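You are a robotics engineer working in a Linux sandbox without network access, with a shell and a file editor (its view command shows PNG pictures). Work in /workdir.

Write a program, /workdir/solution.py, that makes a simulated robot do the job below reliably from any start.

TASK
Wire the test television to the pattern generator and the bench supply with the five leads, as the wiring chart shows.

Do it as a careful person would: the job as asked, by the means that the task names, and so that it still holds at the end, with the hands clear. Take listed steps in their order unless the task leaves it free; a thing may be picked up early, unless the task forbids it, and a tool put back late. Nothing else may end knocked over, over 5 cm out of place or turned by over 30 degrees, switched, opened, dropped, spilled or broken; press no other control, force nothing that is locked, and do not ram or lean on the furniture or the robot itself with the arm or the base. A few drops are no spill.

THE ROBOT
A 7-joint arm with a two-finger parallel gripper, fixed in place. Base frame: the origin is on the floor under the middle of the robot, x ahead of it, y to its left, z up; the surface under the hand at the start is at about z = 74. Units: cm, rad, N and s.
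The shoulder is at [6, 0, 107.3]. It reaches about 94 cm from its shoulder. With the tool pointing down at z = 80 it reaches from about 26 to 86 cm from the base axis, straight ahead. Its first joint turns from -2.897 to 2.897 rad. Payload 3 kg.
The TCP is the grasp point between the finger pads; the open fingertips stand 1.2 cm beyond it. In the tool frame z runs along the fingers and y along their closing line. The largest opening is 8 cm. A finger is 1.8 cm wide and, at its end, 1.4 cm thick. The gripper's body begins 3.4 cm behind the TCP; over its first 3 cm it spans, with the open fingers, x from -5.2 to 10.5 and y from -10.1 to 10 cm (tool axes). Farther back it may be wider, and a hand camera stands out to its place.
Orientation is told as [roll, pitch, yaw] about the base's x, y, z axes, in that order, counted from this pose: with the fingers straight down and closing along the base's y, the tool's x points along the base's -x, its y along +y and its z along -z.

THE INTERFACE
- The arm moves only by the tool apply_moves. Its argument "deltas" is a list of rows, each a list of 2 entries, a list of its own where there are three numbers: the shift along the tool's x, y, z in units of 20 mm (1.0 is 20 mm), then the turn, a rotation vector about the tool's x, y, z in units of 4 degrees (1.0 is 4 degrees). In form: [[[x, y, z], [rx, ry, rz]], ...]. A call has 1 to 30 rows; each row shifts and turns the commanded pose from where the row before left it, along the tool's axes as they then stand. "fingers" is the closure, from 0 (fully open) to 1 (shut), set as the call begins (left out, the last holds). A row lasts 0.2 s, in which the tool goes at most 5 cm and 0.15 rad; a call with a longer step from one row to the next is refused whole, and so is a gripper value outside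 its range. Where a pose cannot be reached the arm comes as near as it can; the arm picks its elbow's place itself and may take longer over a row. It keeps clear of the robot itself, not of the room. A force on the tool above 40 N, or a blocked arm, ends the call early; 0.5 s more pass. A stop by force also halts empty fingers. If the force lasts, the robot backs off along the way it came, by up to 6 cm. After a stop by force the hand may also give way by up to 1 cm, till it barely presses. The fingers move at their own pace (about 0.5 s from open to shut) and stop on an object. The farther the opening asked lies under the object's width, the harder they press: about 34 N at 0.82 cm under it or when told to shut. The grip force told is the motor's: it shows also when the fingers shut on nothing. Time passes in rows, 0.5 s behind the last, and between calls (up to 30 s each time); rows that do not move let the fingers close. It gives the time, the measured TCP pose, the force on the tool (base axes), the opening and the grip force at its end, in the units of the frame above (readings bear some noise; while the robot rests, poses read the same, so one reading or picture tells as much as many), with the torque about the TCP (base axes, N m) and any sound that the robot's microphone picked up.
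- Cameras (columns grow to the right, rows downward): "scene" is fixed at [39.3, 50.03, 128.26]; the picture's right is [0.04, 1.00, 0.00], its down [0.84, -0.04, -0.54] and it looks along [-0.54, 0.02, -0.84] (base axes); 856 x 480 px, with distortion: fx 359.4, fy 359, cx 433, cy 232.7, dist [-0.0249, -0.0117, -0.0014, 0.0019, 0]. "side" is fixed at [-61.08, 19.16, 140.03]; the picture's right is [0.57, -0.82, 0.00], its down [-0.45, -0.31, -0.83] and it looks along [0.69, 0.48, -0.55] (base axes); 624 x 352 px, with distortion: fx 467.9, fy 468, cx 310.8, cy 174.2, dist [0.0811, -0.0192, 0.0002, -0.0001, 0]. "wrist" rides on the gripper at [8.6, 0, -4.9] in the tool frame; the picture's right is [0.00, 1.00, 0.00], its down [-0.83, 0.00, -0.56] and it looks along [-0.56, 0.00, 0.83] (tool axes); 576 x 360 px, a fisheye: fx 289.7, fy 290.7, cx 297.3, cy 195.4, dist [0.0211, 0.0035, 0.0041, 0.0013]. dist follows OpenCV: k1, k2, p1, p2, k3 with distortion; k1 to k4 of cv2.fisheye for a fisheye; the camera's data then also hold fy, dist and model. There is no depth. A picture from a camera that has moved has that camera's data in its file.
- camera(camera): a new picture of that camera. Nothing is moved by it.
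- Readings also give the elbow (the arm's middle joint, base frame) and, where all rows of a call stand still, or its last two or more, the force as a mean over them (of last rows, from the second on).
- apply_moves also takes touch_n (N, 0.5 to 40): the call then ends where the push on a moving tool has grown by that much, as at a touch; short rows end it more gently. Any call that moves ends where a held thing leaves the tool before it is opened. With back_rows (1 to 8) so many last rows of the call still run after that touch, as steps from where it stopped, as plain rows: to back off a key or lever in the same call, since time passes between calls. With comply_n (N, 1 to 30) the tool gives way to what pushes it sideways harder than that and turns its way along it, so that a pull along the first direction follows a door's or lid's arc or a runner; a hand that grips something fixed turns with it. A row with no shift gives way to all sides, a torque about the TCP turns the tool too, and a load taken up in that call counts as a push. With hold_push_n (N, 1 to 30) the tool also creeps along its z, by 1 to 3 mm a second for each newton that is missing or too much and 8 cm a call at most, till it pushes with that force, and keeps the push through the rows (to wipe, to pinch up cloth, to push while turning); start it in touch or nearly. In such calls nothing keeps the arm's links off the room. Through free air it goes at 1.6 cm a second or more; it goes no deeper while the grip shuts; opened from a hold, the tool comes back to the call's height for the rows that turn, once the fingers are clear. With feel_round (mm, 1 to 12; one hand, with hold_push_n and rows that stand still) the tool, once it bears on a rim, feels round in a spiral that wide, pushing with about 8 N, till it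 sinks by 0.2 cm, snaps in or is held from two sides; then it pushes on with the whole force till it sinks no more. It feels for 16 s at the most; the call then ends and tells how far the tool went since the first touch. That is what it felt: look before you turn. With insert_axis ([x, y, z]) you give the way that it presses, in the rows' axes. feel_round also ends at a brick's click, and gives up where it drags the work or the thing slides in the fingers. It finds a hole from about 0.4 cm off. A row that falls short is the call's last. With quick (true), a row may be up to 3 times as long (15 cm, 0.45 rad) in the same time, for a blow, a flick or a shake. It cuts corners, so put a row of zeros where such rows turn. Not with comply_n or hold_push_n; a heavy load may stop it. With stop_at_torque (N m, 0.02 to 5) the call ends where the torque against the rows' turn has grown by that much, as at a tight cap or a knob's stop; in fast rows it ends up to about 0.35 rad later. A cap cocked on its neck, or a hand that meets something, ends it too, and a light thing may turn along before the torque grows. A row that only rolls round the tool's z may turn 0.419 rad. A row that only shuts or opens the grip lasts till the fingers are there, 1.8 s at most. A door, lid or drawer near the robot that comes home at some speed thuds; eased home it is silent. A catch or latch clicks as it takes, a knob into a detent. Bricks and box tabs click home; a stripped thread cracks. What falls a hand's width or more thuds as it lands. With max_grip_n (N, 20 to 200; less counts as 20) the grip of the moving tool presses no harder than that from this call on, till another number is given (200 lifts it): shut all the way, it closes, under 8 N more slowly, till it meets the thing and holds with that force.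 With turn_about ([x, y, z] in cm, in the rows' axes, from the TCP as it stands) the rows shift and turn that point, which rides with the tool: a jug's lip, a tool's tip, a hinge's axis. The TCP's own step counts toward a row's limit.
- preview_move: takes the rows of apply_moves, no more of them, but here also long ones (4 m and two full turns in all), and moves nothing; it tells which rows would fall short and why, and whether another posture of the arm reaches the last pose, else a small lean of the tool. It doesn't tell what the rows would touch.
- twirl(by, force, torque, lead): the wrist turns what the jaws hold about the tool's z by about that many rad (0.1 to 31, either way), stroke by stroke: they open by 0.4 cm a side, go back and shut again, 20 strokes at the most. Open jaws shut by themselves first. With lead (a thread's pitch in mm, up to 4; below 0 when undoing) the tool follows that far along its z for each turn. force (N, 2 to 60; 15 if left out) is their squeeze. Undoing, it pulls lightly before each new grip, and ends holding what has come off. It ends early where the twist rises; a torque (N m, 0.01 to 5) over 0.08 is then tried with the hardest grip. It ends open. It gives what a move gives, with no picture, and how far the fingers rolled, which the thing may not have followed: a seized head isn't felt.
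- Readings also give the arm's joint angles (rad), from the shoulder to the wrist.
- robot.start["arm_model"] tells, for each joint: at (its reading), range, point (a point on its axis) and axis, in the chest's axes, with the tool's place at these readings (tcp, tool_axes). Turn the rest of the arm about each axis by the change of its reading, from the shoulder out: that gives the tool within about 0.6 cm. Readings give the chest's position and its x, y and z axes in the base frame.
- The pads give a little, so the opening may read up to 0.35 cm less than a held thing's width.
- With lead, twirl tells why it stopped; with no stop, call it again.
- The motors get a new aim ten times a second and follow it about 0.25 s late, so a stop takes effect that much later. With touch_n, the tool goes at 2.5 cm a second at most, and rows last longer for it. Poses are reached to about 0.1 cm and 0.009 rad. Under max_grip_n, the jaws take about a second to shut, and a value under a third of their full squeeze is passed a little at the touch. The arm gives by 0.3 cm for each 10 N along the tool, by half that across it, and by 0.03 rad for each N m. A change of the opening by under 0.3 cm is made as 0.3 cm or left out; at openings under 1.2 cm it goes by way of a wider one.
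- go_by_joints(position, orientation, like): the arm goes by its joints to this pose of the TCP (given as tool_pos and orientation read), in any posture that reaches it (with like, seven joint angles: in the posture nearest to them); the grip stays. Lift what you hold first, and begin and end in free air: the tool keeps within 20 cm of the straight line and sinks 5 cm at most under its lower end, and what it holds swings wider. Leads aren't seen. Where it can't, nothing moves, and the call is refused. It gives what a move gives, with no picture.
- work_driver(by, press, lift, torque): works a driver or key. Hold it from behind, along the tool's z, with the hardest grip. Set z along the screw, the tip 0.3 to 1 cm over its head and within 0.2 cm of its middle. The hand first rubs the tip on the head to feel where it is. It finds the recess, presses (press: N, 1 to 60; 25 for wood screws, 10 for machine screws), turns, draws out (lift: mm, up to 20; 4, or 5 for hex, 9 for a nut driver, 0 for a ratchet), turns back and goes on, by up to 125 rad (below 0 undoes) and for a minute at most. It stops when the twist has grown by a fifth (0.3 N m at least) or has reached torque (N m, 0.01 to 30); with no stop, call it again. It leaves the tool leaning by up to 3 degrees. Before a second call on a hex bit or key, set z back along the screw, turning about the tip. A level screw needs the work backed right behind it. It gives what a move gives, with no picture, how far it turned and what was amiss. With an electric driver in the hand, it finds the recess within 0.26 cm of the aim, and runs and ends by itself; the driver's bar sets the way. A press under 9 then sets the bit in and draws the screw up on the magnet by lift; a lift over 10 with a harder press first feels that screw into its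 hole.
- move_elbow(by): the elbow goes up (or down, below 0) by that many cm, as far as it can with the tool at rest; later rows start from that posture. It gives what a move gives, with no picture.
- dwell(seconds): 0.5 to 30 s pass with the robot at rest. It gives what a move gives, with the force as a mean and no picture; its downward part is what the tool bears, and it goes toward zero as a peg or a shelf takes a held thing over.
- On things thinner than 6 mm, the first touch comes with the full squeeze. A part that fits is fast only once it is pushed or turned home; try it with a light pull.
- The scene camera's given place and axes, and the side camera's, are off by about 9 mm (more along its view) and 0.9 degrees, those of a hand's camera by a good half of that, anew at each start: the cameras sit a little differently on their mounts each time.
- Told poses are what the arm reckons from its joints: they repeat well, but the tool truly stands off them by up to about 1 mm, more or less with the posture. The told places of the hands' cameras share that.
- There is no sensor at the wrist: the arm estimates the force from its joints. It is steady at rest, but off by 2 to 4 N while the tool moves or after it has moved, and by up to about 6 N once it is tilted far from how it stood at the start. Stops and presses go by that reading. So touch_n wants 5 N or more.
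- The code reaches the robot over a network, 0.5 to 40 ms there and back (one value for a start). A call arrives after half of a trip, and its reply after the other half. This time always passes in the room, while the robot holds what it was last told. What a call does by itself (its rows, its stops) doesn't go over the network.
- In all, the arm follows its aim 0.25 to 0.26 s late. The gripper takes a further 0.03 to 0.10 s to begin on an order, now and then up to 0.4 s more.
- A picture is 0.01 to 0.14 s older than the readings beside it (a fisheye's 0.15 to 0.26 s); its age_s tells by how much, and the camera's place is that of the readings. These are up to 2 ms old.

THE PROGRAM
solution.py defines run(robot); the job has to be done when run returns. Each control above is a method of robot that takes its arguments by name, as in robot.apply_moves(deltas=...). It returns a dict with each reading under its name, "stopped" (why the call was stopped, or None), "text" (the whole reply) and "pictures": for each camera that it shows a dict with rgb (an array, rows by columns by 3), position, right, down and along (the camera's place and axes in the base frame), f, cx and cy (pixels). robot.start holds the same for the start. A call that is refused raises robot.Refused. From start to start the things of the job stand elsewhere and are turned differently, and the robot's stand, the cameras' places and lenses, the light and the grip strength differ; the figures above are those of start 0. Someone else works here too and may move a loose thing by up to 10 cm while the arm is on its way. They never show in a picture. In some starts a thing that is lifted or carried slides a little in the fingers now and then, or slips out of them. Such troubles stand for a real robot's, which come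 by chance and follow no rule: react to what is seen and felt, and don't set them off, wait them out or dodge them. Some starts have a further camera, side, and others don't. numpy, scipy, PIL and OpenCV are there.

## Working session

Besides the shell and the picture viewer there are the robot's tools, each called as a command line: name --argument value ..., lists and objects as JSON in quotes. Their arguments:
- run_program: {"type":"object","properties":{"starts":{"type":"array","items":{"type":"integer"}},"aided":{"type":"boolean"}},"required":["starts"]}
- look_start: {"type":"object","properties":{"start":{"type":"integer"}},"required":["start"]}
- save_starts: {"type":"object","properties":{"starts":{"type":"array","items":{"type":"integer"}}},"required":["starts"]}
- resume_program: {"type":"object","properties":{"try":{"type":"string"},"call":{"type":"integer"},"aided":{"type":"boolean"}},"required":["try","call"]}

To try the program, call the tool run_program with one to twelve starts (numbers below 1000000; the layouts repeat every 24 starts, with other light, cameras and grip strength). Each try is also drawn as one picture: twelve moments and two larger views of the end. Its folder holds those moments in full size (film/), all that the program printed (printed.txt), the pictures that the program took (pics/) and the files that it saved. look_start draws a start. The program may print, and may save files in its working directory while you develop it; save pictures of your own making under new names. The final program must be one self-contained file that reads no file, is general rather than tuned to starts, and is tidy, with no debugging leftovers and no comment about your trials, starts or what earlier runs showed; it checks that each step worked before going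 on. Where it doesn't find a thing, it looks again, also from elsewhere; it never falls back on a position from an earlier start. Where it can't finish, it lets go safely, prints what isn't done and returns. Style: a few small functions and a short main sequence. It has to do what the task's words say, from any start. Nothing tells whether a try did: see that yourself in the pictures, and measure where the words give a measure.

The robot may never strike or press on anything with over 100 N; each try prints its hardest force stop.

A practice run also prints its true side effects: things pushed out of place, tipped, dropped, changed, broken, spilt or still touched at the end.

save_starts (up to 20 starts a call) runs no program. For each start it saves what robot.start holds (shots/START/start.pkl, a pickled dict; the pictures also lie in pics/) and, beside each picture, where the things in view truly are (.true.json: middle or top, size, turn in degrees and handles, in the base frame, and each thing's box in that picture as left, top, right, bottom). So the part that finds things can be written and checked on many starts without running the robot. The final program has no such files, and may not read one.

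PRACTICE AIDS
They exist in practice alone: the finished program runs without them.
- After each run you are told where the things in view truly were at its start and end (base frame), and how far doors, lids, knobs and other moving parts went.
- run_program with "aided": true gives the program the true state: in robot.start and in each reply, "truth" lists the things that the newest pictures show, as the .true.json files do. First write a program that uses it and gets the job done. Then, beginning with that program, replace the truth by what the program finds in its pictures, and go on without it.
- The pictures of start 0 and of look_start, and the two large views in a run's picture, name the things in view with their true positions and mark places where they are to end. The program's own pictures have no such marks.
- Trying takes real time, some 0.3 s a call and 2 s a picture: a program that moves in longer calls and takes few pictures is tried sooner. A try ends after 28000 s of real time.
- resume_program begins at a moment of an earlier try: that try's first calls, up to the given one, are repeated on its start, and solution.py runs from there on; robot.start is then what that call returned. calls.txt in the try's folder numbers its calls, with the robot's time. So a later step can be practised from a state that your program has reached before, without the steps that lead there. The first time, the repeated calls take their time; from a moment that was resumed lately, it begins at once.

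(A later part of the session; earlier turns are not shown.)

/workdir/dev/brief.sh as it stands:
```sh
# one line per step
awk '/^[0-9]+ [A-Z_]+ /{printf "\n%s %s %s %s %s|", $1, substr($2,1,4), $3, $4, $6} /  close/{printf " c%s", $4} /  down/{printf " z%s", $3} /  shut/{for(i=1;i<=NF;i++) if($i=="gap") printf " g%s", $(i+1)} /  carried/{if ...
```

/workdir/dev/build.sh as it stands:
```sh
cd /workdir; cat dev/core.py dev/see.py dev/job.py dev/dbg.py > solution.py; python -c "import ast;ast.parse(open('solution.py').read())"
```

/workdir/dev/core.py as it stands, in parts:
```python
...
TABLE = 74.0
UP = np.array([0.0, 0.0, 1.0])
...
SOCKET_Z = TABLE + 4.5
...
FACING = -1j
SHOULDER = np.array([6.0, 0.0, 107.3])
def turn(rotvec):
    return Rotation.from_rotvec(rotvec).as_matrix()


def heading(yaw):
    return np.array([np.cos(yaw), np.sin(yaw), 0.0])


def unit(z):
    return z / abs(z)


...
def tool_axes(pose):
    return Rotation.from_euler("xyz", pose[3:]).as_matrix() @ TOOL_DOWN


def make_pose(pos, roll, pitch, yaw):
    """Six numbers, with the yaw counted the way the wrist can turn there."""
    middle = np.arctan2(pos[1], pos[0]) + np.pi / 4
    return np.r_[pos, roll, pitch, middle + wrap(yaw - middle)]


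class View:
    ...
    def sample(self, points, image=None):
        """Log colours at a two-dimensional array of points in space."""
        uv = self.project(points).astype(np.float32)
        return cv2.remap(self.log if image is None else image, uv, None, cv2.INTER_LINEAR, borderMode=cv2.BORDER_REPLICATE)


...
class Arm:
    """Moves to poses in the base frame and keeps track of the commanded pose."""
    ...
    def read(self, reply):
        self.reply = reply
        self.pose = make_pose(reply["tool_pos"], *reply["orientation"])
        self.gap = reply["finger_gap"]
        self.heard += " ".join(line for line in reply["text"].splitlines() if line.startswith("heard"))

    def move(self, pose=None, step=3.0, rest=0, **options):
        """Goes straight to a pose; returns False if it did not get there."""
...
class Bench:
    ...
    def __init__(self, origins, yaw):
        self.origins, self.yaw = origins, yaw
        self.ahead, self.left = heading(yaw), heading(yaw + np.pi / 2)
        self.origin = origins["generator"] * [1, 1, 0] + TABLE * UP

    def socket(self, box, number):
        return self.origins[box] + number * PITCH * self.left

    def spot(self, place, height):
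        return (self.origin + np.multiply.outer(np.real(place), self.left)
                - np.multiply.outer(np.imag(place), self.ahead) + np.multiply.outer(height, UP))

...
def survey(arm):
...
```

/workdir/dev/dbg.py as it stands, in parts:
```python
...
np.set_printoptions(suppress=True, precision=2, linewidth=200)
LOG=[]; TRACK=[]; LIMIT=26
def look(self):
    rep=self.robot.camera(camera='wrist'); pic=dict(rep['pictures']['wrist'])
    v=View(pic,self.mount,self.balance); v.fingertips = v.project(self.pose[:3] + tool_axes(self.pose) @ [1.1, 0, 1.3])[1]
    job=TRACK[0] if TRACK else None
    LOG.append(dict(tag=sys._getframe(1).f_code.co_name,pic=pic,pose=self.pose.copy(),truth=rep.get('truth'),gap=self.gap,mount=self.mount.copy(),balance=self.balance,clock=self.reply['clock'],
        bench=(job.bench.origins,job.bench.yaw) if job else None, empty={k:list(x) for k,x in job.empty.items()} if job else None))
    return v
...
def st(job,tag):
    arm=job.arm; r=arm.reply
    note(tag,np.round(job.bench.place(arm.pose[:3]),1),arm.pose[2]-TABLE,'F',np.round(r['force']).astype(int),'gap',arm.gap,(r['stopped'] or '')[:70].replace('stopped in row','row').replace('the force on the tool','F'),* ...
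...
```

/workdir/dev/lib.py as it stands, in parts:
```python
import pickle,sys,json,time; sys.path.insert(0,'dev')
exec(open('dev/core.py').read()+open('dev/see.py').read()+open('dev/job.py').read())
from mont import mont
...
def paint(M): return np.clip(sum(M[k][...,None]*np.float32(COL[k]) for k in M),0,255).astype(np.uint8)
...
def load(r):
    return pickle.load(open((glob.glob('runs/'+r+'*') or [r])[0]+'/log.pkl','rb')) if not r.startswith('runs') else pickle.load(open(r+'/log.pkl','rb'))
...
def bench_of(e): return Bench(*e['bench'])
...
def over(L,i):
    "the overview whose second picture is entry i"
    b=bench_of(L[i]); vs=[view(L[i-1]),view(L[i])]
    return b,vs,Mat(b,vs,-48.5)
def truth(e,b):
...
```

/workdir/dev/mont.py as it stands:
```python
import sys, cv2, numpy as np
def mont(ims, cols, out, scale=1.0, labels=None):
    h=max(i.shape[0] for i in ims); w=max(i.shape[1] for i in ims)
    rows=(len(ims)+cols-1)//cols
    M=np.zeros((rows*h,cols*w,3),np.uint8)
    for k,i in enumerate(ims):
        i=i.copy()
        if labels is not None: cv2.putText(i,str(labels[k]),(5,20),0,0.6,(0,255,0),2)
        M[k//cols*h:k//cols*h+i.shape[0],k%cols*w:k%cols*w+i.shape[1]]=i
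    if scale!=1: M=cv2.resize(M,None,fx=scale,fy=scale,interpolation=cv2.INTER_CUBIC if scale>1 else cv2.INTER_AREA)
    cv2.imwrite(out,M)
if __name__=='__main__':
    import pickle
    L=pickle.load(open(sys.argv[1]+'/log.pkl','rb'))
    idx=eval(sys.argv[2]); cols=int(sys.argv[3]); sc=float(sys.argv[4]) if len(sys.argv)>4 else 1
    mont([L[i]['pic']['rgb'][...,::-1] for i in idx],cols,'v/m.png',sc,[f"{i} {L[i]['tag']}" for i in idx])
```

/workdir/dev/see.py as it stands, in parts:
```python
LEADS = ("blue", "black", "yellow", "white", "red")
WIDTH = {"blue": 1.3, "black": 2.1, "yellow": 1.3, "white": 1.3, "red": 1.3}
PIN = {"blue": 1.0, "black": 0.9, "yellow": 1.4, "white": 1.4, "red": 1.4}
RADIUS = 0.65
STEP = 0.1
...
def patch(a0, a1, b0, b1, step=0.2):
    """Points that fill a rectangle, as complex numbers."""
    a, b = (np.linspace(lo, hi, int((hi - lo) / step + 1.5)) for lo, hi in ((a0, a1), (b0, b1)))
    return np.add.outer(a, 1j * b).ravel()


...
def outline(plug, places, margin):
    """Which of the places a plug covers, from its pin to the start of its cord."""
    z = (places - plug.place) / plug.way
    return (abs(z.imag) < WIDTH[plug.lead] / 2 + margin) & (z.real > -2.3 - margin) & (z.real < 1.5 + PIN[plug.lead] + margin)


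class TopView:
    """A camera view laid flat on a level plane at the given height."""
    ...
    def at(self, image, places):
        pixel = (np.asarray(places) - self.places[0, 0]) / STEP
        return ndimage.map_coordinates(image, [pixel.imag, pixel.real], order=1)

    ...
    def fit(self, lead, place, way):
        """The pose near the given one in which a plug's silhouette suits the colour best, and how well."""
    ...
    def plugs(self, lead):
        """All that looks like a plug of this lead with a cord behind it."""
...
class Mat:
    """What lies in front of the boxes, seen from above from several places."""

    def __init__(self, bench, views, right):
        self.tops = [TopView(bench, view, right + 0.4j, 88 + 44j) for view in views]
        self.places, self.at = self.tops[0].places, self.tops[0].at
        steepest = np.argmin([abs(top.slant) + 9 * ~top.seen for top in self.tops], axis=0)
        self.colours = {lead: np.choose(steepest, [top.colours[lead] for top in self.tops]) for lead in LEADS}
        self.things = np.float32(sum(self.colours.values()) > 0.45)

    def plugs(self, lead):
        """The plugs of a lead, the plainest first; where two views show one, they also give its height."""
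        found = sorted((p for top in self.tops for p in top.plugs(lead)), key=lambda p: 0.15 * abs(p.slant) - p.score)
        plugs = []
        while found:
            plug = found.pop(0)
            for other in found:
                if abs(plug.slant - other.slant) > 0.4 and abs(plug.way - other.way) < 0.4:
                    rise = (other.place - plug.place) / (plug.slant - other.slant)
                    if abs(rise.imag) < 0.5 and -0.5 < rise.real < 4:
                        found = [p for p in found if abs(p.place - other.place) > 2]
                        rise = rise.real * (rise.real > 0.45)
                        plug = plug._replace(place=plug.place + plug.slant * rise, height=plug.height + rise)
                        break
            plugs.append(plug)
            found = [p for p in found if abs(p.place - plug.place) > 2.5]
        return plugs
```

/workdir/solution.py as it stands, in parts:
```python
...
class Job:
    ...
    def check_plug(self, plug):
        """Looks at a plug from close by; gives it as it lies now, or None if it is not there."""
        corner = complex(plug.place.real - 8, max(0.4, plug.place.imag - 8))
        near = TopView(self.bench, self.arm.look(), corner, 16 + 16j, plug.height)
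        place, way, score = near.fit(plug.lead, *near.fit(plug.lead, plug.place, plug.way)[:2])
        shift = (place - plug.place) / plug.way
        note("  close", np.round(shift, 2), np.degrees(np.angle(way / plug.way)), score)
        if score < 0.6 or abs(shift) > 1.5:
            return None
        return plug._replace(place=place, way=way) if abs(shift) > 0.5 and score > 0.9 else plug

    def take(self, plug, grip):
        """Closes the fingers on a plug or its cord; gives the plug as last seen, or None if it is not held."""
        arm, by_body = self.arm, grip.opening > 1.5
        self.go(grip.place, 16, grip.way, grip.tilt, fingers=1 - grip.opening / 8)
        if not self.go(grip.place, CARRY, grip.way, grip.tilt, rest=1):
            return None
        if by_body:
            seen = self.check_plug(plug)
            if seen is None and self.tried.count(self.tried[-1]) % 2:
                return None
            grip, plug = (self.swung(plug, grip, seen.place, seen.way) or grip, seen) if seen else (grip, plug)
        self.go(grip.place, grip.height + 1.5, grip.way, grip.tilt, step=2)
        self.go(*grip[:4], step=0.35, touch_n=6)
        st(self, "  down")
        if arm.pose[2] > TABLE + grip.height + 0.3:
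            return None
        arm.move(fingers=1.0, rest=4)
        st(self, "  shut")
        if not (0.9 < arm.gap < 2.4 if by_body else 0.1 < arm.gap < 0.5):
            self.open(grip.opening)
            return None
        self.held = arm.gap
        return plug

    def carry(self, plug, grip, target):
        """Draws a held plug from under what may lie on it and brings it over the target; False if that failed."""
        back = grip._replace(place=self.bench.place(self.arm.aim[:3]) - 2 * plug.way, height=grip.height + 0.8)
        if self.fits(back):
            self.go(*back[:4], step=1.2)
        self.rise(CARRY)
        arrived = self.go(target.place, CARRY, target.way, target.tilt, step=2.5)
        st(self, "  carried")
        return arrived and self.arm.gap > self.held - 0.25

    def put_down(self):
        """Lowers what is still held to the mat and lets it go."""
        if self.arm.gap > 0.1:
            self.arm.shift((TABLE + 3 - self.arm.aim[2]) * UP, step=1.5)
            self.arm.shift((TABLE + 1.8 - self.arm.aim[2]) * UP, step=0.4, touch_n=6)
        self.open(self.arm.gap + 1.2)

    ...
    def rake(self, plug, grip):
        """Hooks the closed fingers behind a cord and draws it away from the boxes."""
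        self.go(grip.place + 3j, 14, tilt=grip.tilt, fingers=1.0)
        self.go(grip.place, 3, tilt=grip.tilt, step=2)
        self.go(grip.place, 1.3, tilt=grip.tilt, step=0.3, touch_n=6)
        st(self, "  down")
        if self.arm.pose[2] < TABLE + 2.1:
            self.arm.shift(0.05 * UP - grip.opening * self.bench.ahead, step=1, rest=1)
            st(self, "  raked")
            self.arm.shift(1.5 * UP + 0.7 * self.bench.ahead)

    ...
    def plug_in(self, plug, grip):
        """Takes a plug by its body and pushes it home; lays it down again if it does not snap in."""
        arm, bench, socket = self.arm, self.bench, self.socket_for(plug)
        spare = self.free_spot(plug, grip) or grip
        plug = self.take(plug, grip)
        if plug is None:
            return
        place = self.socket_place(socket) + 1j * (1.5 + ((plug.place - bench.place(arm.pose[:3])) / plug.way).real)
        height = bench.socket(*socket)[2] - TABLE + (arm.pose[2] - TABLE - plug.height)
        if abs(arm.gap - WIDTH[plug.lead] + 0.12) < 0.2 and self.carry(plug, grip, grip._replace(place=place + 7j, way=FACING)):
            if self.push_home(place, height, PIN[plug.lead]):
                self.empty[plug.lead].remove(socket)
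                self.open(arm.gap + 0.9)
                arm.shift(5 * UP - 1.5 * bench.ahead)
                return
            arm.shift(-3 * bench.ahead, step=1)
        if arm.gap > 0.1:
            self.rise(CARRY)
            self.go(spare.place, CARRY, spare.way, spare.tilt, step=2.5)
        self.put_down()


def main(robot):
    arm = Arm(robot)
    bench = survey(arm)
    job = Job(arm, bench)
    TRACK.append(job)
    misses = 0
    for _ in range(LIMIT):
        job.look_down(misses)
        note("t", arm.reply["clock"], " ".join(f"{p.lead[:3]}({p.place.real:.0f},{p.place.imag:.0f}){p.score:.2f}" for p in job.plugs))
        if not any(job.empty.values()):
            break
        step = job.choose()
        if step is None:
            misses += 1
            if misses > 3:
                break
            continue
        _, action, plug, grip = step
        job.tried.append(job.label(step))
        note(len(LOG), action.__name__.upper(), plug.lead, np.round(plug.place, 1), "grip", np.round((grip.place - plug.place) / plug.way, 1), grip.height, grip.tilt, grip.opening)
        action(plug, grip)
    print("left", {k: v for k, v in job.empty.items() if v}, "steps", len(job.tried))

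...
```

```bash
cd /workdir && cp dev/job.py dev/job_009.py && cat > dev/plan.py <<'E'


CHART = {"blue": (("supply", 0), ("television", 4)),
         "black": (("generator", 3), ("television", 2)),
         "yellow": (("generator", 1), ("television", 1)),
         "white": (("generator", 0), ("television", 0)),
         "red": (("generator", -1), ("television", -1))}
GRIP_TILT, RAKE_TILT = 0.17, 0.35
OVER_AXIS = 1.12
Grip = namedtuple("Grip", "place height way tilt opening")
Step = namedtuple("Step", "cost action plug grip")

# The hand's outline: (forward, above the grasp point, half width) of its body, the box on it, and the camera.
HULL = np.array([(f, y, b) for f, b, half in ((1.8, 3.4, 10.1), (-1.8, 3.4, 10.1), (3.2, 5.5, 10.1), (-3.2, 5.5, 10.1),
                                              (5.2, 4.4, 2.2), (-6.5, 3.4, 2.5), (-8.5, 3.6, 2.5), (-10.5, 4.6, 2.5))
                 for y in np.linspace(-half, half, 13)])


def cheapest(steps):
    return min(steps, key=lambda step: step.cost, default=None)


class Plan:
    """Weighs what can be done next with the loose plugs as they lie."""

    def __init__(self, bench, mat, empty):
        self.bench, self.mat, self.empty = bench, mat, empty
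        self.filled = [bench.mouth(s) for lead in CHART for s in CHART[lead] if s not in empty[lead]]
        found = {lead: [p for p in mat.plugs(lead) if not self.is_in(p)] for lead in CHART}
        self.plugs = [plug for lead in CHART for plug in found[lead][:len(empty[lead])]]
        self.adds_up = all(sum(p.score > 0.85 for p in found[lead]) == len(empty[lead]) for lead in CHART)

    def is_in(self, plug):
        raised = plug.place + plug.slant * (SOCKET_Z - TABLE - plug.height)
        return abs(plug.way - FACING) < 0.5 and any(abs(raised - mouth - 2j) < 1.8 for mouth in self.filled)

    def fits(self, grip, also=()):
        """Whether the arm reaches a grip with the hand clear of the boxes, the wall and the plugs that are in."""
        pose = self.bench.pose(*grip[:4])
        bearing = np.arctan2(pose[1], pose[0])
        wrist = pose[:3] - 20.7 * tool_axes(pose)[:, 2] - 8.8 * heading(bearing) - SHOULDER
        if not (29 < np.linalg.norm(wrist) < 70 and abs(pose[5] - bearing - np.pi / 4) < 2.75):
            return False
        side = (HULL[:, 0] + 1j * HULL[:, 2]) * np.exp(1j * grip.tilt)
        places = grip.place + grip.way * (side.real + 1j * HULL[:, 1])
        s, d = places.real, places.imag
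        top = np.where(d < 0.4, np.where(s < self.bench.mouth(("television", 5)).real, 7.5, 10.2), 0.0)
        top[s > self.bench.mouth(("supply", 3.5)).real] += 3
        for mouth in [*self.filled, *also]:
            top = np.maximum(top, (abs(s - mouth.real) < 1.8) * np.interp(d, [5, 6, 9, 12], [5.5, 4.8, 4.5, 3]))
        return bool(np.all((grip.height + side.imag > top) & (s > self.bench.wall + 0.5)))

    def socket_for(self, plug):
        sockets = self.empty[plug.lead]
        mate = [p.place for p in self.plugs if p.lead == plug.lead and p is not plug] + [plug.cord[-1]]
        return sockets[0] if plug.place.real > mate[0].real else sockets[-1]

    def side(self, plug):
        """+1 for the left end of a lead, -1 for the right one."""
        return -1 if self.socket_for(plug)[0] == "television" else 1

    def swung(self, plug, grip, place, way):
        """Where a grip goes when its plug is laid elsewhere; None if the wrist would wind a loop into the cord."""
        spin = way / plug.way
        target = grip._replace(place=place + (grip.place - plug.place) * spin, way=grip.way * spin)
        turned = self.bench.pose(*target[:4])[5] - self.bench.pose(*grip[:4])[5]
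        wanted = np.angle(way * self.side(plug)) - np.angle(plug.way * self.side(plug))
        return target if abs(turned - wanted) < 1 else None

    def around(self, plug):
        """Maps of all things but this plug, and of those among them that stand higher than a cord."""
        places = self.mat.places
        tall = cv2.morphologyEx(self.mat.things, cv2.MORPH_OPEN, cv2.getStructuringElement(cv2.MORPH_ELLIPSE, (11, 11)))
        for other in self.plugs:
            tall[outline(other, places, 0.0)] = 1
        for mouth in self.filled:
            tall[(abs(places.real - mouth.real) < 1.5) & (places.imag < 10)] = 1
        keep = ~outline(plug, places, 0.35)
        return np.maximum(self.mat.things, tall) * keep, tall * keep

    def area(self, image, place, way, *box):
        return self.mat.at(image, place + way * patch(*box)).sum() * 0.04

    def burden(self, plug):
        """How much other leads lie on a plug, and loose ones on its cord."""
        others = {lead: self.mat.colours[lead] > 0.7 for lead in LEADS if lead != plug.lead}
        on_plug = self.area(np.float32(sum(others.values())), plug.place, plug.way, -2.4, 1.3 + PIN[plug.lead], -0.3, 0.3)
        cord = np.linspace(plug.cord[:-1], plug.cord[1:], 6).ravel()
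        on_cord = sum(self.mat.at(np.float32(m), cord).sum() > 1 for lead, m in others.items() if len(self.empty[lead]) == 2)
        return min(4, 10 * on_plug) + on_cord

    def holds(self, plug, low, tall):
        """The ways to take a plug by its body, with the fingertips above any cords that lie beside it."""
        for aside in (0, 0.6, -0.6, 1.2, -1.2, 1.8, -1.8, 2.4, -2.4, 2.9, -2.9):
            opening = min(8, WIDTH[plug.lead] + 0.9 + 2 * abs(aside))
            for along in (-0.3, 0.3, -0.8):
                place, half = plug.place + plug.way * complex(along, aside), opening / 2 + 1.55
                cords, things = (self.area(image, place, plug.way, -1, 1.3, -half, half) for image in (low, tall))
                cost = 0.4 * abs(aside) + 0.8 * abs(along + 0.3) + 8 * things + 0.3 * cords
                height = plug.height + OVER_AXIS - 0.15 * (cords < 0.05)
                for way, tilt in ((plug.way, GRIP_TILT), (plug.way, 0), (-plug.way, 0)):
                    grip = Grip(place, height - 0.12 * (tilt == 0), way, tilt, opening)
                    if self.fits(grip):
                        yield cost + 0.2 * (tilt == 0), grip

    def pinches(self, plug, low):
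        """The ways to take a plug by its cord, where nothing else lies."""
        for k in range(1, 12):
            along = unit(plug.cord[k - 1] - plug.cord[k + 1])
            mess = sum(self.area(low, plug.cord[k], along * sign, -1.2, 1.2, 0.6, 2.3) for sign in (1, -1))
            for way, tilt in ((along, 0), (-along, 0), (along, 0.26), (-along, 0.26)):
                grip = Grip(plug.cord[k], 1.33 + 0.7 * tilt, way, tilt, 1.4)
                if self.fits(grip):
                    yield 2 + 0.25 * k + tilt + 25 * mess, grip

    def rakes(self, plug, low, tall):
        """The ways to draw a plug away from the boxes by hooking its cord; the opening stands for the stroke."""
        for goal in (8.8, 11.2):
            stroke = goal - plug.place.imag
            if stroke < 1.5:
                continue
            landing = 1.5 * min(3, self.area(tall, plug.place, 1, -3, 3, 0, stroke + 3.5)) + 0.8 * (goal < 10)
            for k in range(1, len(plug.cord) - 1):
                for behind in (1.2, 0.7, 0.2):
                    grip = Grip(plug.cord[k] - 1j * behind, 1.5, FACING, RAKE_TILT, stroke + behind - 0.6)
                    if grip.place.imag > 1.5 and abs((plug.cord[k + 1] - plug.cord[k - 1]).real) > 1.2 and self.fits(grip):
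                        mess = self.area(tall + 0.7 * low, grip.place, 1, -1.5, 1.5, behind + 0.6, stroke + 1.5)
                        mess += 4 * self.area(tall, grip.place, 1, -1.6, 1.6, -1.4, 0.8)
                        yield landing + 0.15 * k + 2 * (1.2 - behind) + 0.6 * mess, grip

    def options(self, plug):
        """The best way to plug in, to move and to rake a plug, each a step or None."""
        low, tall = self.around(plug)
        holds, burden = list(self.holds(plug, low, tall)), self.burden(plug)
        mouth = self.bench.mouth(self.socket_for(plug))
        wiring = cheapest(Step(cost + burden + 3 * (plug.height > 1), "plug_in", plug, grip) for cost, grip in holds
                          if grip.tilt and self.swung(plug, grip, mouth + 8j, FACING))
        moving = cheapest(Step(cost + burden, "lay_free", plug, grip) for cost, grip in [*holds, *self.pinches(plug, low)])
        raking = cheapest(Step(cost, "rake", plug, grip) for cost, grip in self.rakes(plug, low, tall))
        return wiring, moving, raking

    def covers(self, socket, places):
        """Which places the cord from a socket would come to lie over."""
        aside = (places - self.bench.mouth(socket)).real * (-1 if socket[0] == "television" else 1)
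        return (-8 < aside) & (aside < 3) & (places.imag < 21)

    def harm(self, plug, other, wiring):
        """How much harder it gets to take another plug, by its own best wiring step, once this one is in."""
        socket = self.socket_for(plug)
        mouth = self.bench.mouth(socket)
        blocked = not self.fits(wiring.grip, [mouth]) if wiring else abs(other.place - mouth) < 16
        return 0 if other is plug else 25 if blocked else 15 * self.covers(socket, other.place)

    def label(self, step):
        return step.action, self.socket_for(step.plug)

    def choose(self, tried):
        """The most promising next step, or None; steps that were tried before count for less."""
        def dearer(step, by):
            return step._replace(cost=step.cost + by + 2.5 * tried.count(self.label(step)))

        options = [(plug, *self.options(plug)) for plug in self.plugs]
        deep = not all(wiring for _, wiring, _, _ in options)
        steps = [dearer(wiring, 4 * deep + 0.03 * abs(self.bench.mouth(self.socket_for(plug)) + 10)
                        + sum(self.harm(plug, p, w) for p, w, _, _ in options)) for plug, wiring, _, _ in options if wiring]
        first = cheapest(steps)
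        for plug, wiring, moving, raking in options:
            harmed = first and self.harm(first.plug, plug, wiring)
            if raking and (harmed or not wiring or wiring.cost > 1.5):
                steps.append(dearer(raking, 1))
            if moving:
                in_the_way = any((not w or w.cost > 2.5) and abs((p.place - plug.place).real) < 6
                                 and -3 < (plug.place - p.place).imag < 10 for p, w, _, _ in options)
                steps.append(dearer(moving, 4 if in_the_way else 7 if harmed else 15))
        note("  options", " ".join(f"{a[:4]}-{p.lead[:3]}{p.place.real:.0f}:{c:.1f}" for c, a, p, g in sorted(steps, key=lambda s: s[0])[:8]))
        return cheapest(steps)

    def free_spot(self, plug, grip):
        """The grip moved to where its plug lies flat and free, out of the way, and without a pull on its cord."""
        low, tall = self.around(plug)
        for point in plug.cord[:12]:
            low[abs(self.mat.places - point) < 0.8] = 0
        side, own = self.side(plug), self.socket_for(plug)
        places = patch(self.bench.wall + 8, 27, 13, 40, 1.0)
        ways = side * np.exp(1j * np.clip(np.angle((places - plug.cord[-1]) * side), -0.6, 0.6))
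        cost = 0.15 * abs(places - plug.place) + 6 * (abs(places - plug.place) < 3)
        cost += 0.15 * np.maximum(0, 20 - abs(places - plug.cord[-1]))
        for image, room, stretch in ((tall, 4, [-2, 0, 2.5]), (low, 1.5, [-2, 0, 2.5]), (low, 0.7, np.arange(-7, -2, 0.7))):
            free = ndimage.distance_transform_edt(image == 0) * STEP
            cost += 3 * np.maximum(0, room - self.mat.at(free, places[:, None] + np.outer(ways, stretch)).min(1))
        cord = np.linspace(places, plug.cord[-1], 20)
        for other in self.plugs:
            if other.lead != plug.lead:
                cost += 1.5 * np.maximum(0, 4 - abs(cord - other.place).min(0))
                cost += 3 * (other.place.imag < 11) * (abs((places - other.place).real) < 7) * (places.imag < 17)
        cost += 9 * np.any([self.covers(s, places - 1.5j) | (abs(places - self.bench.mouth(s) - 12j) < 7)
                            for lead in CHART for s in CHART[lead] if s != own], axis=0)
        for socket in set(CHART[plug.lead]) - set(self.empty[plug.lead]):
            cost += 3 * np.maximum(0, abs(places - self.bench.mouth(socket) - 7j) - 39)
        for k in np.argsort(cost)[:400]:
            target = self.swung(plug, grip, places[k], ways[k])
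            if target and self.fits(target) and self.fits(Grip(places[k], RADIUS + OVER_AXIS, ways[k], GRIP_TILT, 0)):
                return target._replace(height=min(target.height, RADIUS + OVER_AXIS))
        return None
E
cat > dev/job.py <<'E'


CARRY = 8.5
HOME = 1.5


class Job:
    """Does the steps and keeps count of the sockets that are still empty."""

    def __init__(self, arm, bench):
        self.arm, self.bench = arm, bench
        self.empty = {lead: list(sockets) for lead, sockets in CHART.items()}
        self.tried = []

    def go(self, place, height, way=FACING, tilt=0.0, **options):
        return self.arm.move(self.bench.pose(place, height, way, tilt), **options)

    def here(self):
        return self.bench.place(self.arm.pose[:3])

    def rise(self, height):
        self.arm.shift(max(0, TABLE + height - self.arm.aim[2]) * UP)

    def open(self, gap):
        self.arm.move(fingers=float(np.clip(1 - gap / 8, 0, 1)), rest=2)

    def look_from(self, places, height, tilt):
        self.rise(14)
        views = []
        for place in sorted(places, key=lambda p: abs(p - self.here())):
            self.go(place, height, tilt=tilt, rest=1, fingers=0.0)
            views.append(self.arm.look())
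        return views

    def look_down(self, attempt):
        """Looks down on both halves of the bench, from other places on later attempts."""
        aside = 4 * min(attempt, 1) * 1j ** attempt
        self.mat = Mat(self.bench, self.look_from([12 + 12j + aside, -28 + 12j + aside], 34, -0.38))
        self.plan = Plan(self.bench, self.mat, self.empty)

    def inspect(self):
        """Looks straight down on the sockets and counts the empty ones anew; gives the plugs that stand proud."""
        views = self.look_from([8 - 2j, -22 - 2j], 30, 0.0)
        proud = []
        for lead, sockets in CHART.items():
            seen = {socket: plug_in_socket(self.bench, views, lead, self.bench.mouth(socket) + 1j * HOME) for socket in sockets}
            note("  inspect", lead, [None if v is None else round(v, 2) for v in seen.values()])
        return proud

    def check_plug(self, plug):
        """Looks at a plug from close by; gives it as it lies now, or None if it is not there."""
        corner = complex(plug.place.real - 8, max(0.4, plug.place.imag - 8))
        near = TopView(self.bench, self.arm.look(), corner, 16 + 16j, plug.height)
        place, way, score = near.fit(plug.lead, *near.fit(plug.lead, plug.place, plug.way)[:2])
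        shift = (place - plug.place) / plug.way
        note("  close", np.round(shift, 2), np.degrees(np.angle(way / plug.way)), score)
        if score < 0.6 or abs(shift) > 1.5:
            return None
        return plug._replace(place=place, way=way) if abs(shift) > 0.5 and score > 0.9 else plug

    def grasp(self, grip):
        """Comes down gently on a grip and shuts the fingers; True if they hold something of the right size."""
        arm = self.arm
        self.go(grip.place, grip.height + 2, grip.way, grip.tilt, step=2)
        self.go(*grip[:4], step=0.3, touch_n=6)
        st(self, "  down")
        if arm.pose[2] > TABLE + grip.height + 0.3:
            return False
        arm.move(fingers=1.0, rest=4)
        st(self, "  shut")
        self.held = arm.gap
        if not (0.9 < arm.gap < 2.4 if grip.opening > 1.5 else 0.1 < arm.gap < 0.5):
            self.open(grip.opening)
            return False
        return True

    def take(self, plug, grip):
        """Closes the fingers on a plug or its cord; gives the plug as last seen, or None if it is not held."""
        self.go(grip.place, 16, grip.way, grip.tilt, fingers=1 - grip.opening / 8)
        if not self.go(grip.place, CARRY, grip.way, grip.tilt, rest=1):
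            return None
        if grip.opening > 1.5:
            seen = self.check_plug(plug)
            if seen is None and self.tried.count(self.tried[-1]) % 2:
                return None
            if seen and seen is not plug:
                spin = seen.way / plug.way
                grip, plug = grip._replace(place=seen.place + (grip.place - plug.place) * spin, way=grip.way * spin), seen
        return plug if self.grasp(grip) else None

    def carry(self, plug, grip, target):
        """Draws a held plug from under what may lie on it and brings it over the target; False if that failed."""
        back = grip._replace(place=self.here() - 2 * plug.way, height=grip.height + 0.8)
        if self.plan.fits(back):
            self.go(*back[:4], step=1.2)
        self.rise(CARRY)
        arrived = self.go(target.place, CARRY, target.way, target.tilt, step=2.5)
        st(self, "  carried")
        return arrived and self.arm.gap > self.held - 0.25

    def put_down(self):
        """Lowers what is still held to the mat and lets it go."""
        if self.arm.gap > 0.1:
            self.arm.shift((TABLE + 3.5 - self.arm.aim[2]) * UP, step=1.5)
            self.arm.shift((TABLE + 1.8 - self.arm.aim[2]) * UP, step=0.3, touch_n=6)
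        self.open(self.arm.gap + 1.2)

    def lay_free(self, plug, grip):
        target = self.plan.free_spot(plug, grip)
        if target and self.take(plug, grip):
            note("  target", np.round(target.place, 1), np.degrees(np.angle(target.way)))
            self.carry(plug, grip, target)
            self.put_down()

    def rake(self, plug, grip):
        """Hooks the closed fingers behind a cord and draws it away from the boxes."""
        self.go(grip.place + 3j, 14, tilt=grip.tilt, fingers=1.0)
        self.go(grip.place, 3.3, tilt=grip.tilt, step=2)
        self.go(grip.place, 1.8, tilt=grip.tilt, step=0.3, touch_n=6)
        self.go(grip.place, grip.height, tilt=grip.tilt, step=0.08, touch_n=6)
        st(self, "  down")
        if self.arm.pose[2] < TABLE + 2.1:
            self.arm.shift(0.03 * UP - grip.opening * self.bench.ahead, step=1, rest=1)
            st(self, "  raked")
            self.arm.shift(1.5 * UP + 0.7 * self.bench.ahead)

    def rock(self, socket, tilt):
        """Eases off and tips the hand to a new tilt about the mouth of a socket."""
        arm, mouth = self.arm, self.bench.socket(*socket)
        swing = turn((-tilt - arm.pose[4]) * self.bench.left)
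        position = mouth + swing @ (arm.pose[:3] - mouth) - 0.1 * self.bench.ahead
        arm.move(make_pose(position, 0, -tilt, self.bench.yaw), step=0.3, rest=1)

    def push_home(self, socket, place):
        """Pushes the held plug in, feeling for the hole and rocking it where it binds; True once it snaps in."""
        arm, ahead = self.arm, self.bench.ahead
        arm.heard = ""
        for lean in (0, 0.08, -0.08, 0.16):
            if lean:
                self.rock(socket, GRIP_TILT + lean)
                note("  rock", lean)
            arm.shift(((self.here() - place).imag + 0.3) * ahead, step=0.2, touch_n=6)
            arm.move(rest=4, hold_push_n=26, feel_round=4, insert_axis=(ahead @ tool_axes(arm.aim)).tolist())
            arm.aim = arm.pose
            st(self, "  feel"); note("  short", np.round(self.here() - place, 2))
            if "snap" not in arm.heard and (self.here() - place).imag < 0.7:
                arm.shift(1.2 * ahead, step=0.1, touch_n=28)
                st(self, "  more"); note("  short", np.round(self.here() - place, 2))
            if "snap" in arm.heard or arm.gap < self.held - 0.25 or (self.here() - place).imag < -0.4:
                break
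        return "snap" in arm.heard

    def let_go(self):
        self.open(self.arm.gap + 0.9)
        self.arm.shift(5 * UP - 1.5 * self.bench.ahead)

    def plug_in(self, plug, grip):
        """Takes a plug by its body and pushes it home; lays it down again if it does not snap in."""
        arm, bench, socket = self.arm, self.bench, self.plan.socket_for(plug)
        spare = self.plan.free_spot(plug, grip) or grip
        plug = self.take(plug, grip)
        if plug is None:
            return
        place = bench.mouth(socket) + 1j * (HOME + ((plug.place - self.here()) / plug.way).real)
        height = bench.socket(*socket)[2] - TABLE + (arm.pose[2] - TABLE - plug.height)
        if abs(arm.gap - WIDTH[plug.lead] + 0.12) < 0.2 and self.carry(plug, grip, grip._replace(place=place + 7j, way=FACING)):
            self.go(place + 1j * (PIN[plug.lead] + 1.5), CARRY, tilt=GRIP_TILT)
            ready = self.go(place + 1j * (PIN[plug.lead] + 0.5), height, tilt=GRIP_TILT, step=1.5, rest=1)
            st(self, "  pre"); arm.look()
            if ready and arm.gap > self.held - 0.25 and self.push_home(socket, place):
                self.empty[plug.lead].remove(socket)
                return self.let_go()
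            arm.shift(-3 * bench.ahead, step=1)
        if arm.gap > 0.1:
            self.rise(CARRY)
            self.go(spare.place, CARRY, spare.way, spare.tilt, step=2.5)
        self.put_down()


def main(robot):
    arm = Arm(robot)
    bench = survey(arm)
    job = Job(arm, bench)
    TRACK.append(job)
    misses = 0
    for _ in range(LIMIT):
        job.look_down(misses)
        note("t", arm.reply["clock"], " ".join(f"{p.lead[:3]}({p.place.real:.0f},{p.place.imag:.0f}){p.score:.2f}" for p in job.plan.plugs), job.plan.adds_up)
        if not any(job.empty.values()):
            break
        step = job.plan.choose(job.tried)
        if step is None:
            misses += 1
            if misses > 3:
                break
            continue
        _, action, plug, grip = step
        job.tried.append(job.plan.label(step))
        note(len(LOG), action.upper(), plug.lead, np.round(plug.place, 1), "grip", np.round((grip.place - plug.place) / plug.way, 1), grip.height, grip.tilt, grip.opening)
        getattr(job, action)(plug, grip)
    job.inspect()
    print("left", {k: v for k, v in job.empty.items() if v}, "steps", len(job.tried))
E
python - <<'E'
import re
s=open('/workdir/dev/core.py').read()
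s=s.replace('''        self.origin = origins["generator"] * [1, 1, 0] + TABLE * UP
''','''        self.origin = origins["generator"] * [1, 1, 0] + TABLE * UP
        self.wall = self.mouth(("television", 0)).real - 22
''').replace('''    def spot(self, place, height):''','''    def mouth(self, socket):
        return self.place(self.socket(*socket))

    def spot(self, place, height):''')
open('/workdir/dev/core.py','w').write(s)
s=open('/workdir/dev/see.py').read()
s=s.replace('''    def __init__(self, bench, views, right):
        self.tops = [TopView(bench, view, right + 0.4j, 88 + 44j) for view in views]''','''    def __init__(self, bench, views):
        self.tops = [TopView(bench, view, bench.wall + 0.5 + 0.4j, 88 + 44j) for view in views]''')
s=s.replace("rise = rise.real * (rise.real > 0.45)","rise = rise.real * (rise.real > 0.8)")
s+='''

def plug_in_socket(bench, views, lead, home):
    """How far the plug in a socket stands out beyond its home, or None if there is none."""
    view = min(views, key=lambda v: abs(bench.place(v.eye) - home))
    top = TopView(bench, view, home - 8 - 0.6j, 16 + 12j, SOCKET_Z - TABLE)
    place, way, score = top.fit(lead, *top.fit(lead, home, FACING)[:2])
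    return (place - home).imag if score > 0.7 else None
'''
open('/workdir/dev/see.py','w').write(s)
s=open('/workdir/dev/lib.py').read()
s=s.replace("open('dev/see.py').read()+","open('dev/see.py').read()+open('dev/plan.py').read()+").replace("Mat(b,vs,-48.5)","Mat(b,vs)")
open('/workdir/dev/lib.py','w').write(s)
s=open('/workdir/dev/dbg.py').read()
s=s.replace("LIMIT=26","LIMIT=30").replace("tag=sys._getframe(1).f_code.co_name","tag=sys._getframe(2 if sys._getframe(1).f_code.co_name=='look_from' else 1).f_code.co_name")
open('/workdir/dev/dbg.py','w').write(s)
E
sed -i 's#dev/see.py dev/job.py dev/dbg.py#dev/see.py dev/plan.py dev/job.py dev/dbg.py $1#' dev/build.sh
cat > dev/ch.py <<'E'
# replay the planner's choice on a logged overview
exec(open('dev/lib.py').read())
def note(*a): print(*a)
for arg in sys.argv[1:]:
    r,idx=arg.split(':'); L=pickle.load(open(f'runs/{r}/log.pkl','rb'))
    for i in eval(idx+','):
        t=time.time(); b,vs,mat=over(L,i-1); plan=Plan(b,mat,L[i-1]['empty']); t1=time.time()
        s=plan.choose([]); t2=time.time()
        if s:
            f=plan.free_spot(s.plug,s.grip); print(r,i,s.action,s.plug.lead,np.round(s.plug.place,1),np.round(s.grip.place,1),round(s.grip.opening,1),'spot',f and np.round(f.place,1),plan.adds_up,'t %.1f %.1f %.1f'%(t1-t,t2-t1,time.time()-t2))
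E
cat > dev/pitch.py <<'E'

_grasp=Job.grasp; BIAS=[0.12,-0.12]
def grasp(self,grip):
    if self.tried[-1][0]=='plug_in' and self.tried.count(self.tried[-1])==1:
        b=BIAS[self.tried[-1][1][0]=='television']; note('  bias',b)
        g=grip._replace(tilt=grip.tilt+b,height=grip.height+0.6*b)
        if self.plan.fits(g): grip=g
    return _grasp(self,grip)
Job.grasp=grasp
E
sh dev/build.sh dev/pitch.py; python dev/ch.py 009_start22:11,15,19 009_start8:11,27,43 009_start5:11 009_start15:11
```

```text
  options rake-whi-40:2.0 rake-bla23:2.2 rake-bla-28:3.3 rake-blu-23:3.8 lay_-red-36:4.3 lay_-blu24:4.5 plug-whi11:5.6 lay_-red14:7.1
009_start22 11 rake white (-40.2+4.9j) (-36+4.2j) 4.5 spot (-36+16.9j) True t 1.3 0.8 0.1
  options rake-whi-40:2.0 rake-bla23:2.2 rake-whi11:2.2 rake-bla-28:2.8 rake-blu-23:3.2 lay_-red-36:4.2 lay_-blu24:4.4 lay_-whi11:5.3
009_start22 15 rake white (-40.3+4.8j) (-36+4.1j) 4.6 spot (-35.9+17j) True t 1.3 0.7 0.1
  options rake-bla-28:3.6 rake-blu-23:4.1 lay_-blu24:4.2 lay_-whi11:5.3 lay_-red14:6.3 plug-red14:6.5 plug-whi11:6.9 lay_-bla23:8.0
009_start22 19 rake black (-27.7+4j) (-15.6+4.2j) 7.8 spot (-24.1+13.6j) True t 1.2 0.7 0.1
  options rake-bla17:1.1 rake-bla-33:1.1 rake-whi-22:1.6 lay_-blu24:4.0 lay_-blu-27:4.1 plug-blu-27:4.2 rake-whi27:4.3 lay_-red20:4.5
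009_start8 11 rake black (17.1+9.5j) (12.8+8.8j) 2.3 spot (14.1+25.7j) True t 1.2 0.8 0.1
  options rake-bla17:1.1 lay_-blu26:4.0 rake-whi27:5.7 lay_-bla17:9.8 plug-bla17:10.4 lay_-red-31:15.3 lay_-bla-34:15.4 lay_-yel-22:15.6
009_start8 27 rake black (17+9.6j) (12.7+8.5j) 2.2 spot (19.3+15.5j) True t 1.3 0.5 0.1
  options rake-bla17:1.1 rake-whi17:6.6 lay_-blu26:15.0 lay_-bla17:26.7 plug-bla17:52.3 plug-blu26:54.9
009_start8 43 rake black (17.2+9.6j) (12.9+8.6j) 2.2 spot None True t 1.6 0.2 0.2
  options rake-whi-40:3.6 lay_-blu-33:4.0 plug-blu-33:4.1 lay_-blu18:4.5 rake-bla-31:4.8 plug-whi10:5.1 rake-bla20:5.2 plug-red19:5.3
009_start5 11 rake white (-40+1.4j) (-24.4+4.8j) 10.4 spot (-19.6+18.3j) True t 1.3 0.8 0.1
  options rake-whi-33:1.6 lay_-blu-28:4.0 lay_-blu23:4.0 plug-blu-28:4.1 lay_-red-36:4.1 lay_-whi18:4.5 plug-red15:4.7 plug-whi18:4.8
009_start15 11 rake white (-33.2+9.3j) (-28.9+8.2j) 2.5 spot (-26.1+25.7j) True t 1.0 0.7 0.1
```

run_program --starts '[0,2]' --aided true

```text
start 0: the program ran to its end; ended at 809 s after 407 calls; force stops 0; side effects: none; picture: runs/010_start0/film.png
truly, at the start (base frame, cm): blue power lead middle [5.8, 61.7, 74.3]; blue power plug middle [-19.6, 63.2, 74.6], turned 87.0 degrees; blue power plug middle [31.3, 60.5, 74.6], turned -93.0 degrees; black digital lead middle [6.8, 68.3, 74.3]; black digital plug middle [-18.6, 67.3, 74.6], turned 92.0 degrees; black digital plug middle [32.2, 69.3, 74.6], turned -88.0 degrees; yellow video lead middle [12.3, 51.9, 74.3]; yellow video plug middle [-13.3, 51.8, 74.6], turned 89.0 degrees; yellow video plug middle [38.0, 51.9, 74.6], turned -90.0 degrees; white audio lead middle [17.3, 65.4, 74.3]; white audio plug middle [-8.3, 66.0, 74.6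], turned 89.0 degrees; white audio plug middle [43.0, 65.0, 74.6], turned -91.0 degrees; red audio lead middle [12.7, 51.4, 74.4]; red audio plug middle [-12.4, 56.8, 74.6], turned 83.0 degrees; red audio plug middle [37.7, 45.4, 74.6], turned -103.0 degrees
truly, at the end (base frame, cm): blue power lead middle [1.6, 61.3, 76.0]; blue power plug middle [-14.4, 71.7, 78.5], turned 0.0 degrees; blue power plug middle [16.4, 71.7, 78.5], turned 0.0 degrees; black digital lead middle [9.2, 62.5, 75.9]; black digital plug middle [-6.9, 71.6, 78.6], turned -1.0 degrees; black digital plug middle [23.8, 71.6, 78.4], turned 1.0 degrees; yellow video lead middle [13.5, 59.9, 76.1]; yellow video plug middle [0.5, 71.9, 78.5], turned 0.0 degrees; yellow video plug middle [27.5, 71.9, 78.5], turned 0.0 degrees; white audio lead middle [16.9, 60.5, 75.9]; white audio plug middle [4.2, 71.9, 78.5], turned 179.0 degrees; white audio plug middle [31.2, 71.9, 78.5], turned 180.0 degrees; red audio lead middle [20.9, 60.1, 76.2]; red audio plug middle [7.9, 71.9, 78.5], turned 0.0 degrees; red audio plug middle [34.9, 71.9, 78.5], turned 0.0 degrees; wiring chart middle [-11.2, 94.0, 90.4], turned 0.0 degrees
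left {} steps 19

start 2: the program ran to its end; ended at 839 s after 394 calls; force stops 0; side effects: none; picture: runs/010_start2/film.png
truly, at the start (base frame, cm): blue power lead middle [51.9, 39.8, 74.3]; blue power plug middle [33.2, 57.1, 74.6], turned 47.0 degrees; blue power plug middle [70.7, 22.6, 74.6], turned -133.0 degrees; black digital lead middle [60.6, 41.9, 74.3]; black digital plug middle [42.6, 59.8, 74.6], turned 45.0 degrees; black digital plug middle [78.7, 24.0, 74.6], turned -135.0 degrees; yellow video lead middle [42.3, 38.1, 74.4]; yellow video plug middle [22.5, 54.1, 74.6], turned 58.0 degrees; yellow video plug middle [58.7, 18.7, 74.6], turned -138.0 degrees; white audio lead middle [64.7, 33.2, 74.3]; white audio plug middle [47.1, 52.0, 74.6], turned 43.0 degrees; white audio plug middle [82.4, 14.6, 74.6], turned -137.0 degrees; red audio lead middle [47.4, 31.0, 74.3]; red audio plug middle [40.6, 53.7, 74.6], turned -12.0 degrees; red audio plug middle [63.7, 11.7, 74.6], turned -137.0 degrees; white spacer middle [25.9, 58.5, 74.6], turned 135.0 degrees
truly, at the end (base frame, cm): blue power lead middle [51.9, 41.6, 76.2]; blue power plug middle [47.6, 60.8, 78.4], turned -44.0 degrees; blue power plug middle [69.4, 39.0, 78.4], turned -44.0 degrees; black digital lead middle [56.2, 36.8, 75.9]; black digital plug middle [52.8, 55.5, 78.6], turned -44.0 degrees; black digital plug middle [74.5, 33.8, 78.4], turned -45.0 degrees; yellow video lead middle [58.9, 33.0, 76.3]; yellow video plug middle [58.3, 50.5, 78.5], turned -45.0 degrees; yellow video plug middle [77.3, 31.4, 78.5], turned -45.0 degrees; white audio lead middle [61.6, 30.1, 76.0]; white audio plug middle [60.7, 47.7, 78.5], turned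 135.0 degrees; white audio plug middle [80.0, 28.8, 78.5], turned 135.0 degrees; red audio lead middle [64.1, 28.0, 76.2]; red audio plug middle [63.5, 45.2, 78.5], turned -45.0 degrees; red audio plug middle [82.6, 26.2, 78.5], turned -45.0 degrees; wiring chart middle [65.0, 73.1, 90.4], turned -44.0 degrees
left {} steps 17
```

```bash
cd /workdir && sed -i 's#/  short/{printf " %s", $2}#/  short/{printf " %s", $2} /  rock/{printf " R%s", $2} /  bias/{printf " b%s", $2}#' dev/brief.sh && sh dev/brief.sh runs/010_start0; sh dev/brief.sh runs/010_start2; grep -h "inspect\|calib" runs/010_start*/notes.txt; grep -c False runs/010_start*/notes.txt
```

```text
11 RAKE white (12.4+7.2j) (-4.3-1.1j)| z1.58
13 LAY_ blue (-27.1+12.8j) (-0.3+0j)| c0.96 z1.71 g1.15
16 RAKE black (22.9+5.9j) (-4.4-1.2j)| z1.59
18 RAKE black (-27.8+4j) (-13.2+0.5j)| z1.53
20 RAKE black (-25.9+6.1j) (-3.6+0.9j)| z1.78
22 PLUG blue (-38+17j) (-0.3-0j)| c0.96 b-0.12 z1.57 g1.15 (0.09+0.74j) R0.08 (0.01+0.92j) R-0.08 SNAP (0.1+0.11j)
26 PLUG red (16.4+16.5j) (-0.3-0j)| c0.98 b0.12 z1.7 g1.15 (0.06+0.55j) SNAP (0.05-0.23j)
30 PLUG black (-26.7+12.2j) (-0.3-0j)| c0.88 b-0.12 z1.63 g2.04 SNAP (0.15+0.39j)
34 PLUG yellow (-33.6+21.4j) (-0.3+0j)| c0.99 b-0.12 z1.36 g1.15 (0.09+0.8j) R0.08 (0.11+0.85j) R-0.08 SNAP (0.12-0.07j)
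38 PLUG white (-38.6+10.3j) (-0.3+0j)| c0.98 b-0.12 z1.57 g1.15 SNAP (0.08-0.23j)
42 PLUG red (-34.9+28.3j) (-0.3-0j)| c0.99 b-0.12 z1.43 g1.18 (0.07+0.14j) SNAP (0.06-0.04j)
46 LAY_ yellow (18.1+21.6j) (-0.3-0j)| c0.99 z1.62 g1.15
49 PLUG white (12.8+11.2j) (-0.8+0j)| c0.92 b0.12 z1.91 g1.15 (-0.02-1.21j) (-0.01-1.23j)
53 PLUG yellow (12.7+22.6j) (-0.3+0j)| c0.99 b0.12 z1.79 g1.18 (0.06+0.77j) R0.08 SNAP (0.06+0.12j)
57 PLUG white (6+31.2j) (-0.3-0j)| c0.94 z1.64 g1.15 SNAP (0.07+0.06j)
61 LAY_ blue (16.2+12.3j) (-0.3-0j)| c0.98 z1.77 g1.15
64 LAY_ black (23.7+11.5j) (-0.3+0j)| c0.94 z1.67 g2.04
67 PLUG blue (17.3+15.9j) (-0.3+0j)| c0.98 b0.12 z1.76 g1.15 (0.05+0.38j) (0.07+0.37j) R0.08 (0.06+0.48j) SNAP (0.07-0j)
71 PLUG black (15.8+24.9j) (-0.3-0j)| c0.96 b0.12 z1.76 g2.0 (-0.02+0.46j) (-0.01+0.41j) R0.08 (0.1+0.24j) (0.1+0.22j) R-0.08 SNAP (0.13-0.02j)

11 RAKE white (12.6+8.2j) (-4.3-1.1j)| z1.46
13 RAKE black (-29.6+5.9j) (-4.3+1.2j)| z1.51
15 PLUG white (12.5+12j) (-0.3-0j)| c0.94 b0.12 z1.85 g1.15 SNAP (0.03-0.06j)
19 LAY_ blue (-24.8+12.5j) (-0.3+0j)| c0.97 z1.79 g1.11
22 RAKE black (-29.4+9.4j) (-4.4+1.2j)| z1.49
24 PLUG blue (-34.2+19.4j) (-0.3+0j)| c0.97 b-0.12 z1.55 g1.15 (0.04+0.57j) (-0+0.44j) R0.08 (0.1+0.65j) (0.05+0.18j) R-0.08 SNAP (-0.04-0.58j)
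28 PLUG yellow (31.5+24j) (-0.3+0j)| c0.99 b0.12 z1.85 g1.09 (-0.09+0.83j) R0.08 (0.21-0.5j) (0.24-0.52j)
32 RAKE black (20.9+5.8j) (-5.3-1j)| z1.46
34 PLUG black (-29.7+11.2j) (-0.3+0j)| c0.83 b-0.12 z1.66 g1.99 SNAP (0.03-0.11j)
38 PLUG white (-40.9+12.1j) (-0.3-0j)| c0.98 b-0.12 z1.59 g1.15 (-0.01+0.81j) R0.08 (0.05+0.88j) R-0.08 SNAP (-0.02-0.11j)
42 PLUG yellow (-22.4+23.5j) (-0.3+0j)| c0.99 b-0.12 z1.67 g1.13 (0.03+0.48j) (0.01+0.19j) R0.08 (0.07+0j) SNAP (0.04-0.18j)
46 PLUG red (17.7+10.9j) (-0.3+0j)| c0.99 b0.12 z1.74 g1.18 (-0.08+0.79j) R0.08 (0.09+0.66j) (0.09+0.63j) R-0.08 (-0+0.51j) SNAP (0.01-0.23j)
50 PLUG red (-28.3+25.2j) (-0.3+0j)| c0.98 b-0.12 z1.6 g1.15 (0.01+0.48j) (0.01+0.41j) R0.08 (0.06+0.5j) (0.06+0.43j) R-0.08 (0.03+0.29j) SNAP (-0-0.32j)
54 PLUG yellow (16.1+24.7j) (-0.3-0j)| c0.99 z1.63 g1.15 (0.02+0.58j) (0.01+0.12j) R0.08 (0.07+0.05j) (0.08+0.02j) R-0.08 (0.01-0.13j) (0.03-0.29j) R0.16 SNAP (0.04-0.43j)
58 RAKE black (22.1+8j) (-4.3-1.1j)| z1.55
60 PLUG black (22.1+11.4j) (-0.3-0j)| c0.97 b0.12 z1.67 g1.99 (0.05+0.39j) (0.05+0.39j) R0.08 SNAP (-0.03+0.05j)
64 PLUG blue (17.3+15.5j) (-0.3-0j)| c0.99 b0.12 z1.51 g1.13 (-0.09+0.43j) SNAP (-0.04-0.13j)
calib 45 0.14 [-0.29 -0.19  0.18] [-0.07  0.11 -0.06 89.99]
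  inspect blue [np.float64(0.01), np.float64(0.04)]
  inspect black [np.float64(0.01), None]
  inspect yellow [np.float64(0.02), np.float64(0.02)]
  inspect white [np.float64(-0.04), np.float64(-0.02)]
  inspect red [np.float64(0.03), np.float64(0.03)]
calib 43 0.33 [0.18 0.49 0.66] [-0.54 -0.2   0.01 45.21]
  inspect blue [np.float64(0.01), np.float64(0.06)]
  inspect black [np.float64(0.01), None]
  inspect yellow [np.float64(0.02), np.float64(0.03)]
  inspect white [np.float64(0.22), np.float64(0.0)]
  inspect red [np.float64(0.01), np.float64(0.07)]
runs/010_start0/notes.txt:0
runs/010_start2/notes.txt:0
```

```bash
cd /workdir && cat > dev/ins.py <<'E'
exec(open('dev/lib.py').read())
ims=[]
for r in sys.argv[1:]:
    L=pickle.load(open(f'runs/{r}/log.pkl','rb')); E=[e for e in L if e['tag']=='inspect'][-2:]
    b=bench_of(E[0]); vs=sorted([view(e) for e in E],key=lambda v:-b.place(v.eye).real)
    row=[]
    for v,c in zip(vs[::-1],(-37-2j,-8-2j)):
        t=TopView(b,v,c,30+12j,4.5); pts=b.spot(t.places,4.5)
        row.append(np.vstack([np.clip(v.sample(pts,v.picture['rgb'])[...,::-1]*1.4,0,255).astype(np.uint8),paint(t.colours)]))
    ims.append(cv2.resize(np.hstack(row),None,fx=1.8,fy=1.8,interpolation=cv2.INTER_CUBIC))
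cv2.imwrite('v/m.png',np.vstack(ims))
E
python dev/ins.py 010_start0 010_start2
```

```text
(no output)
```

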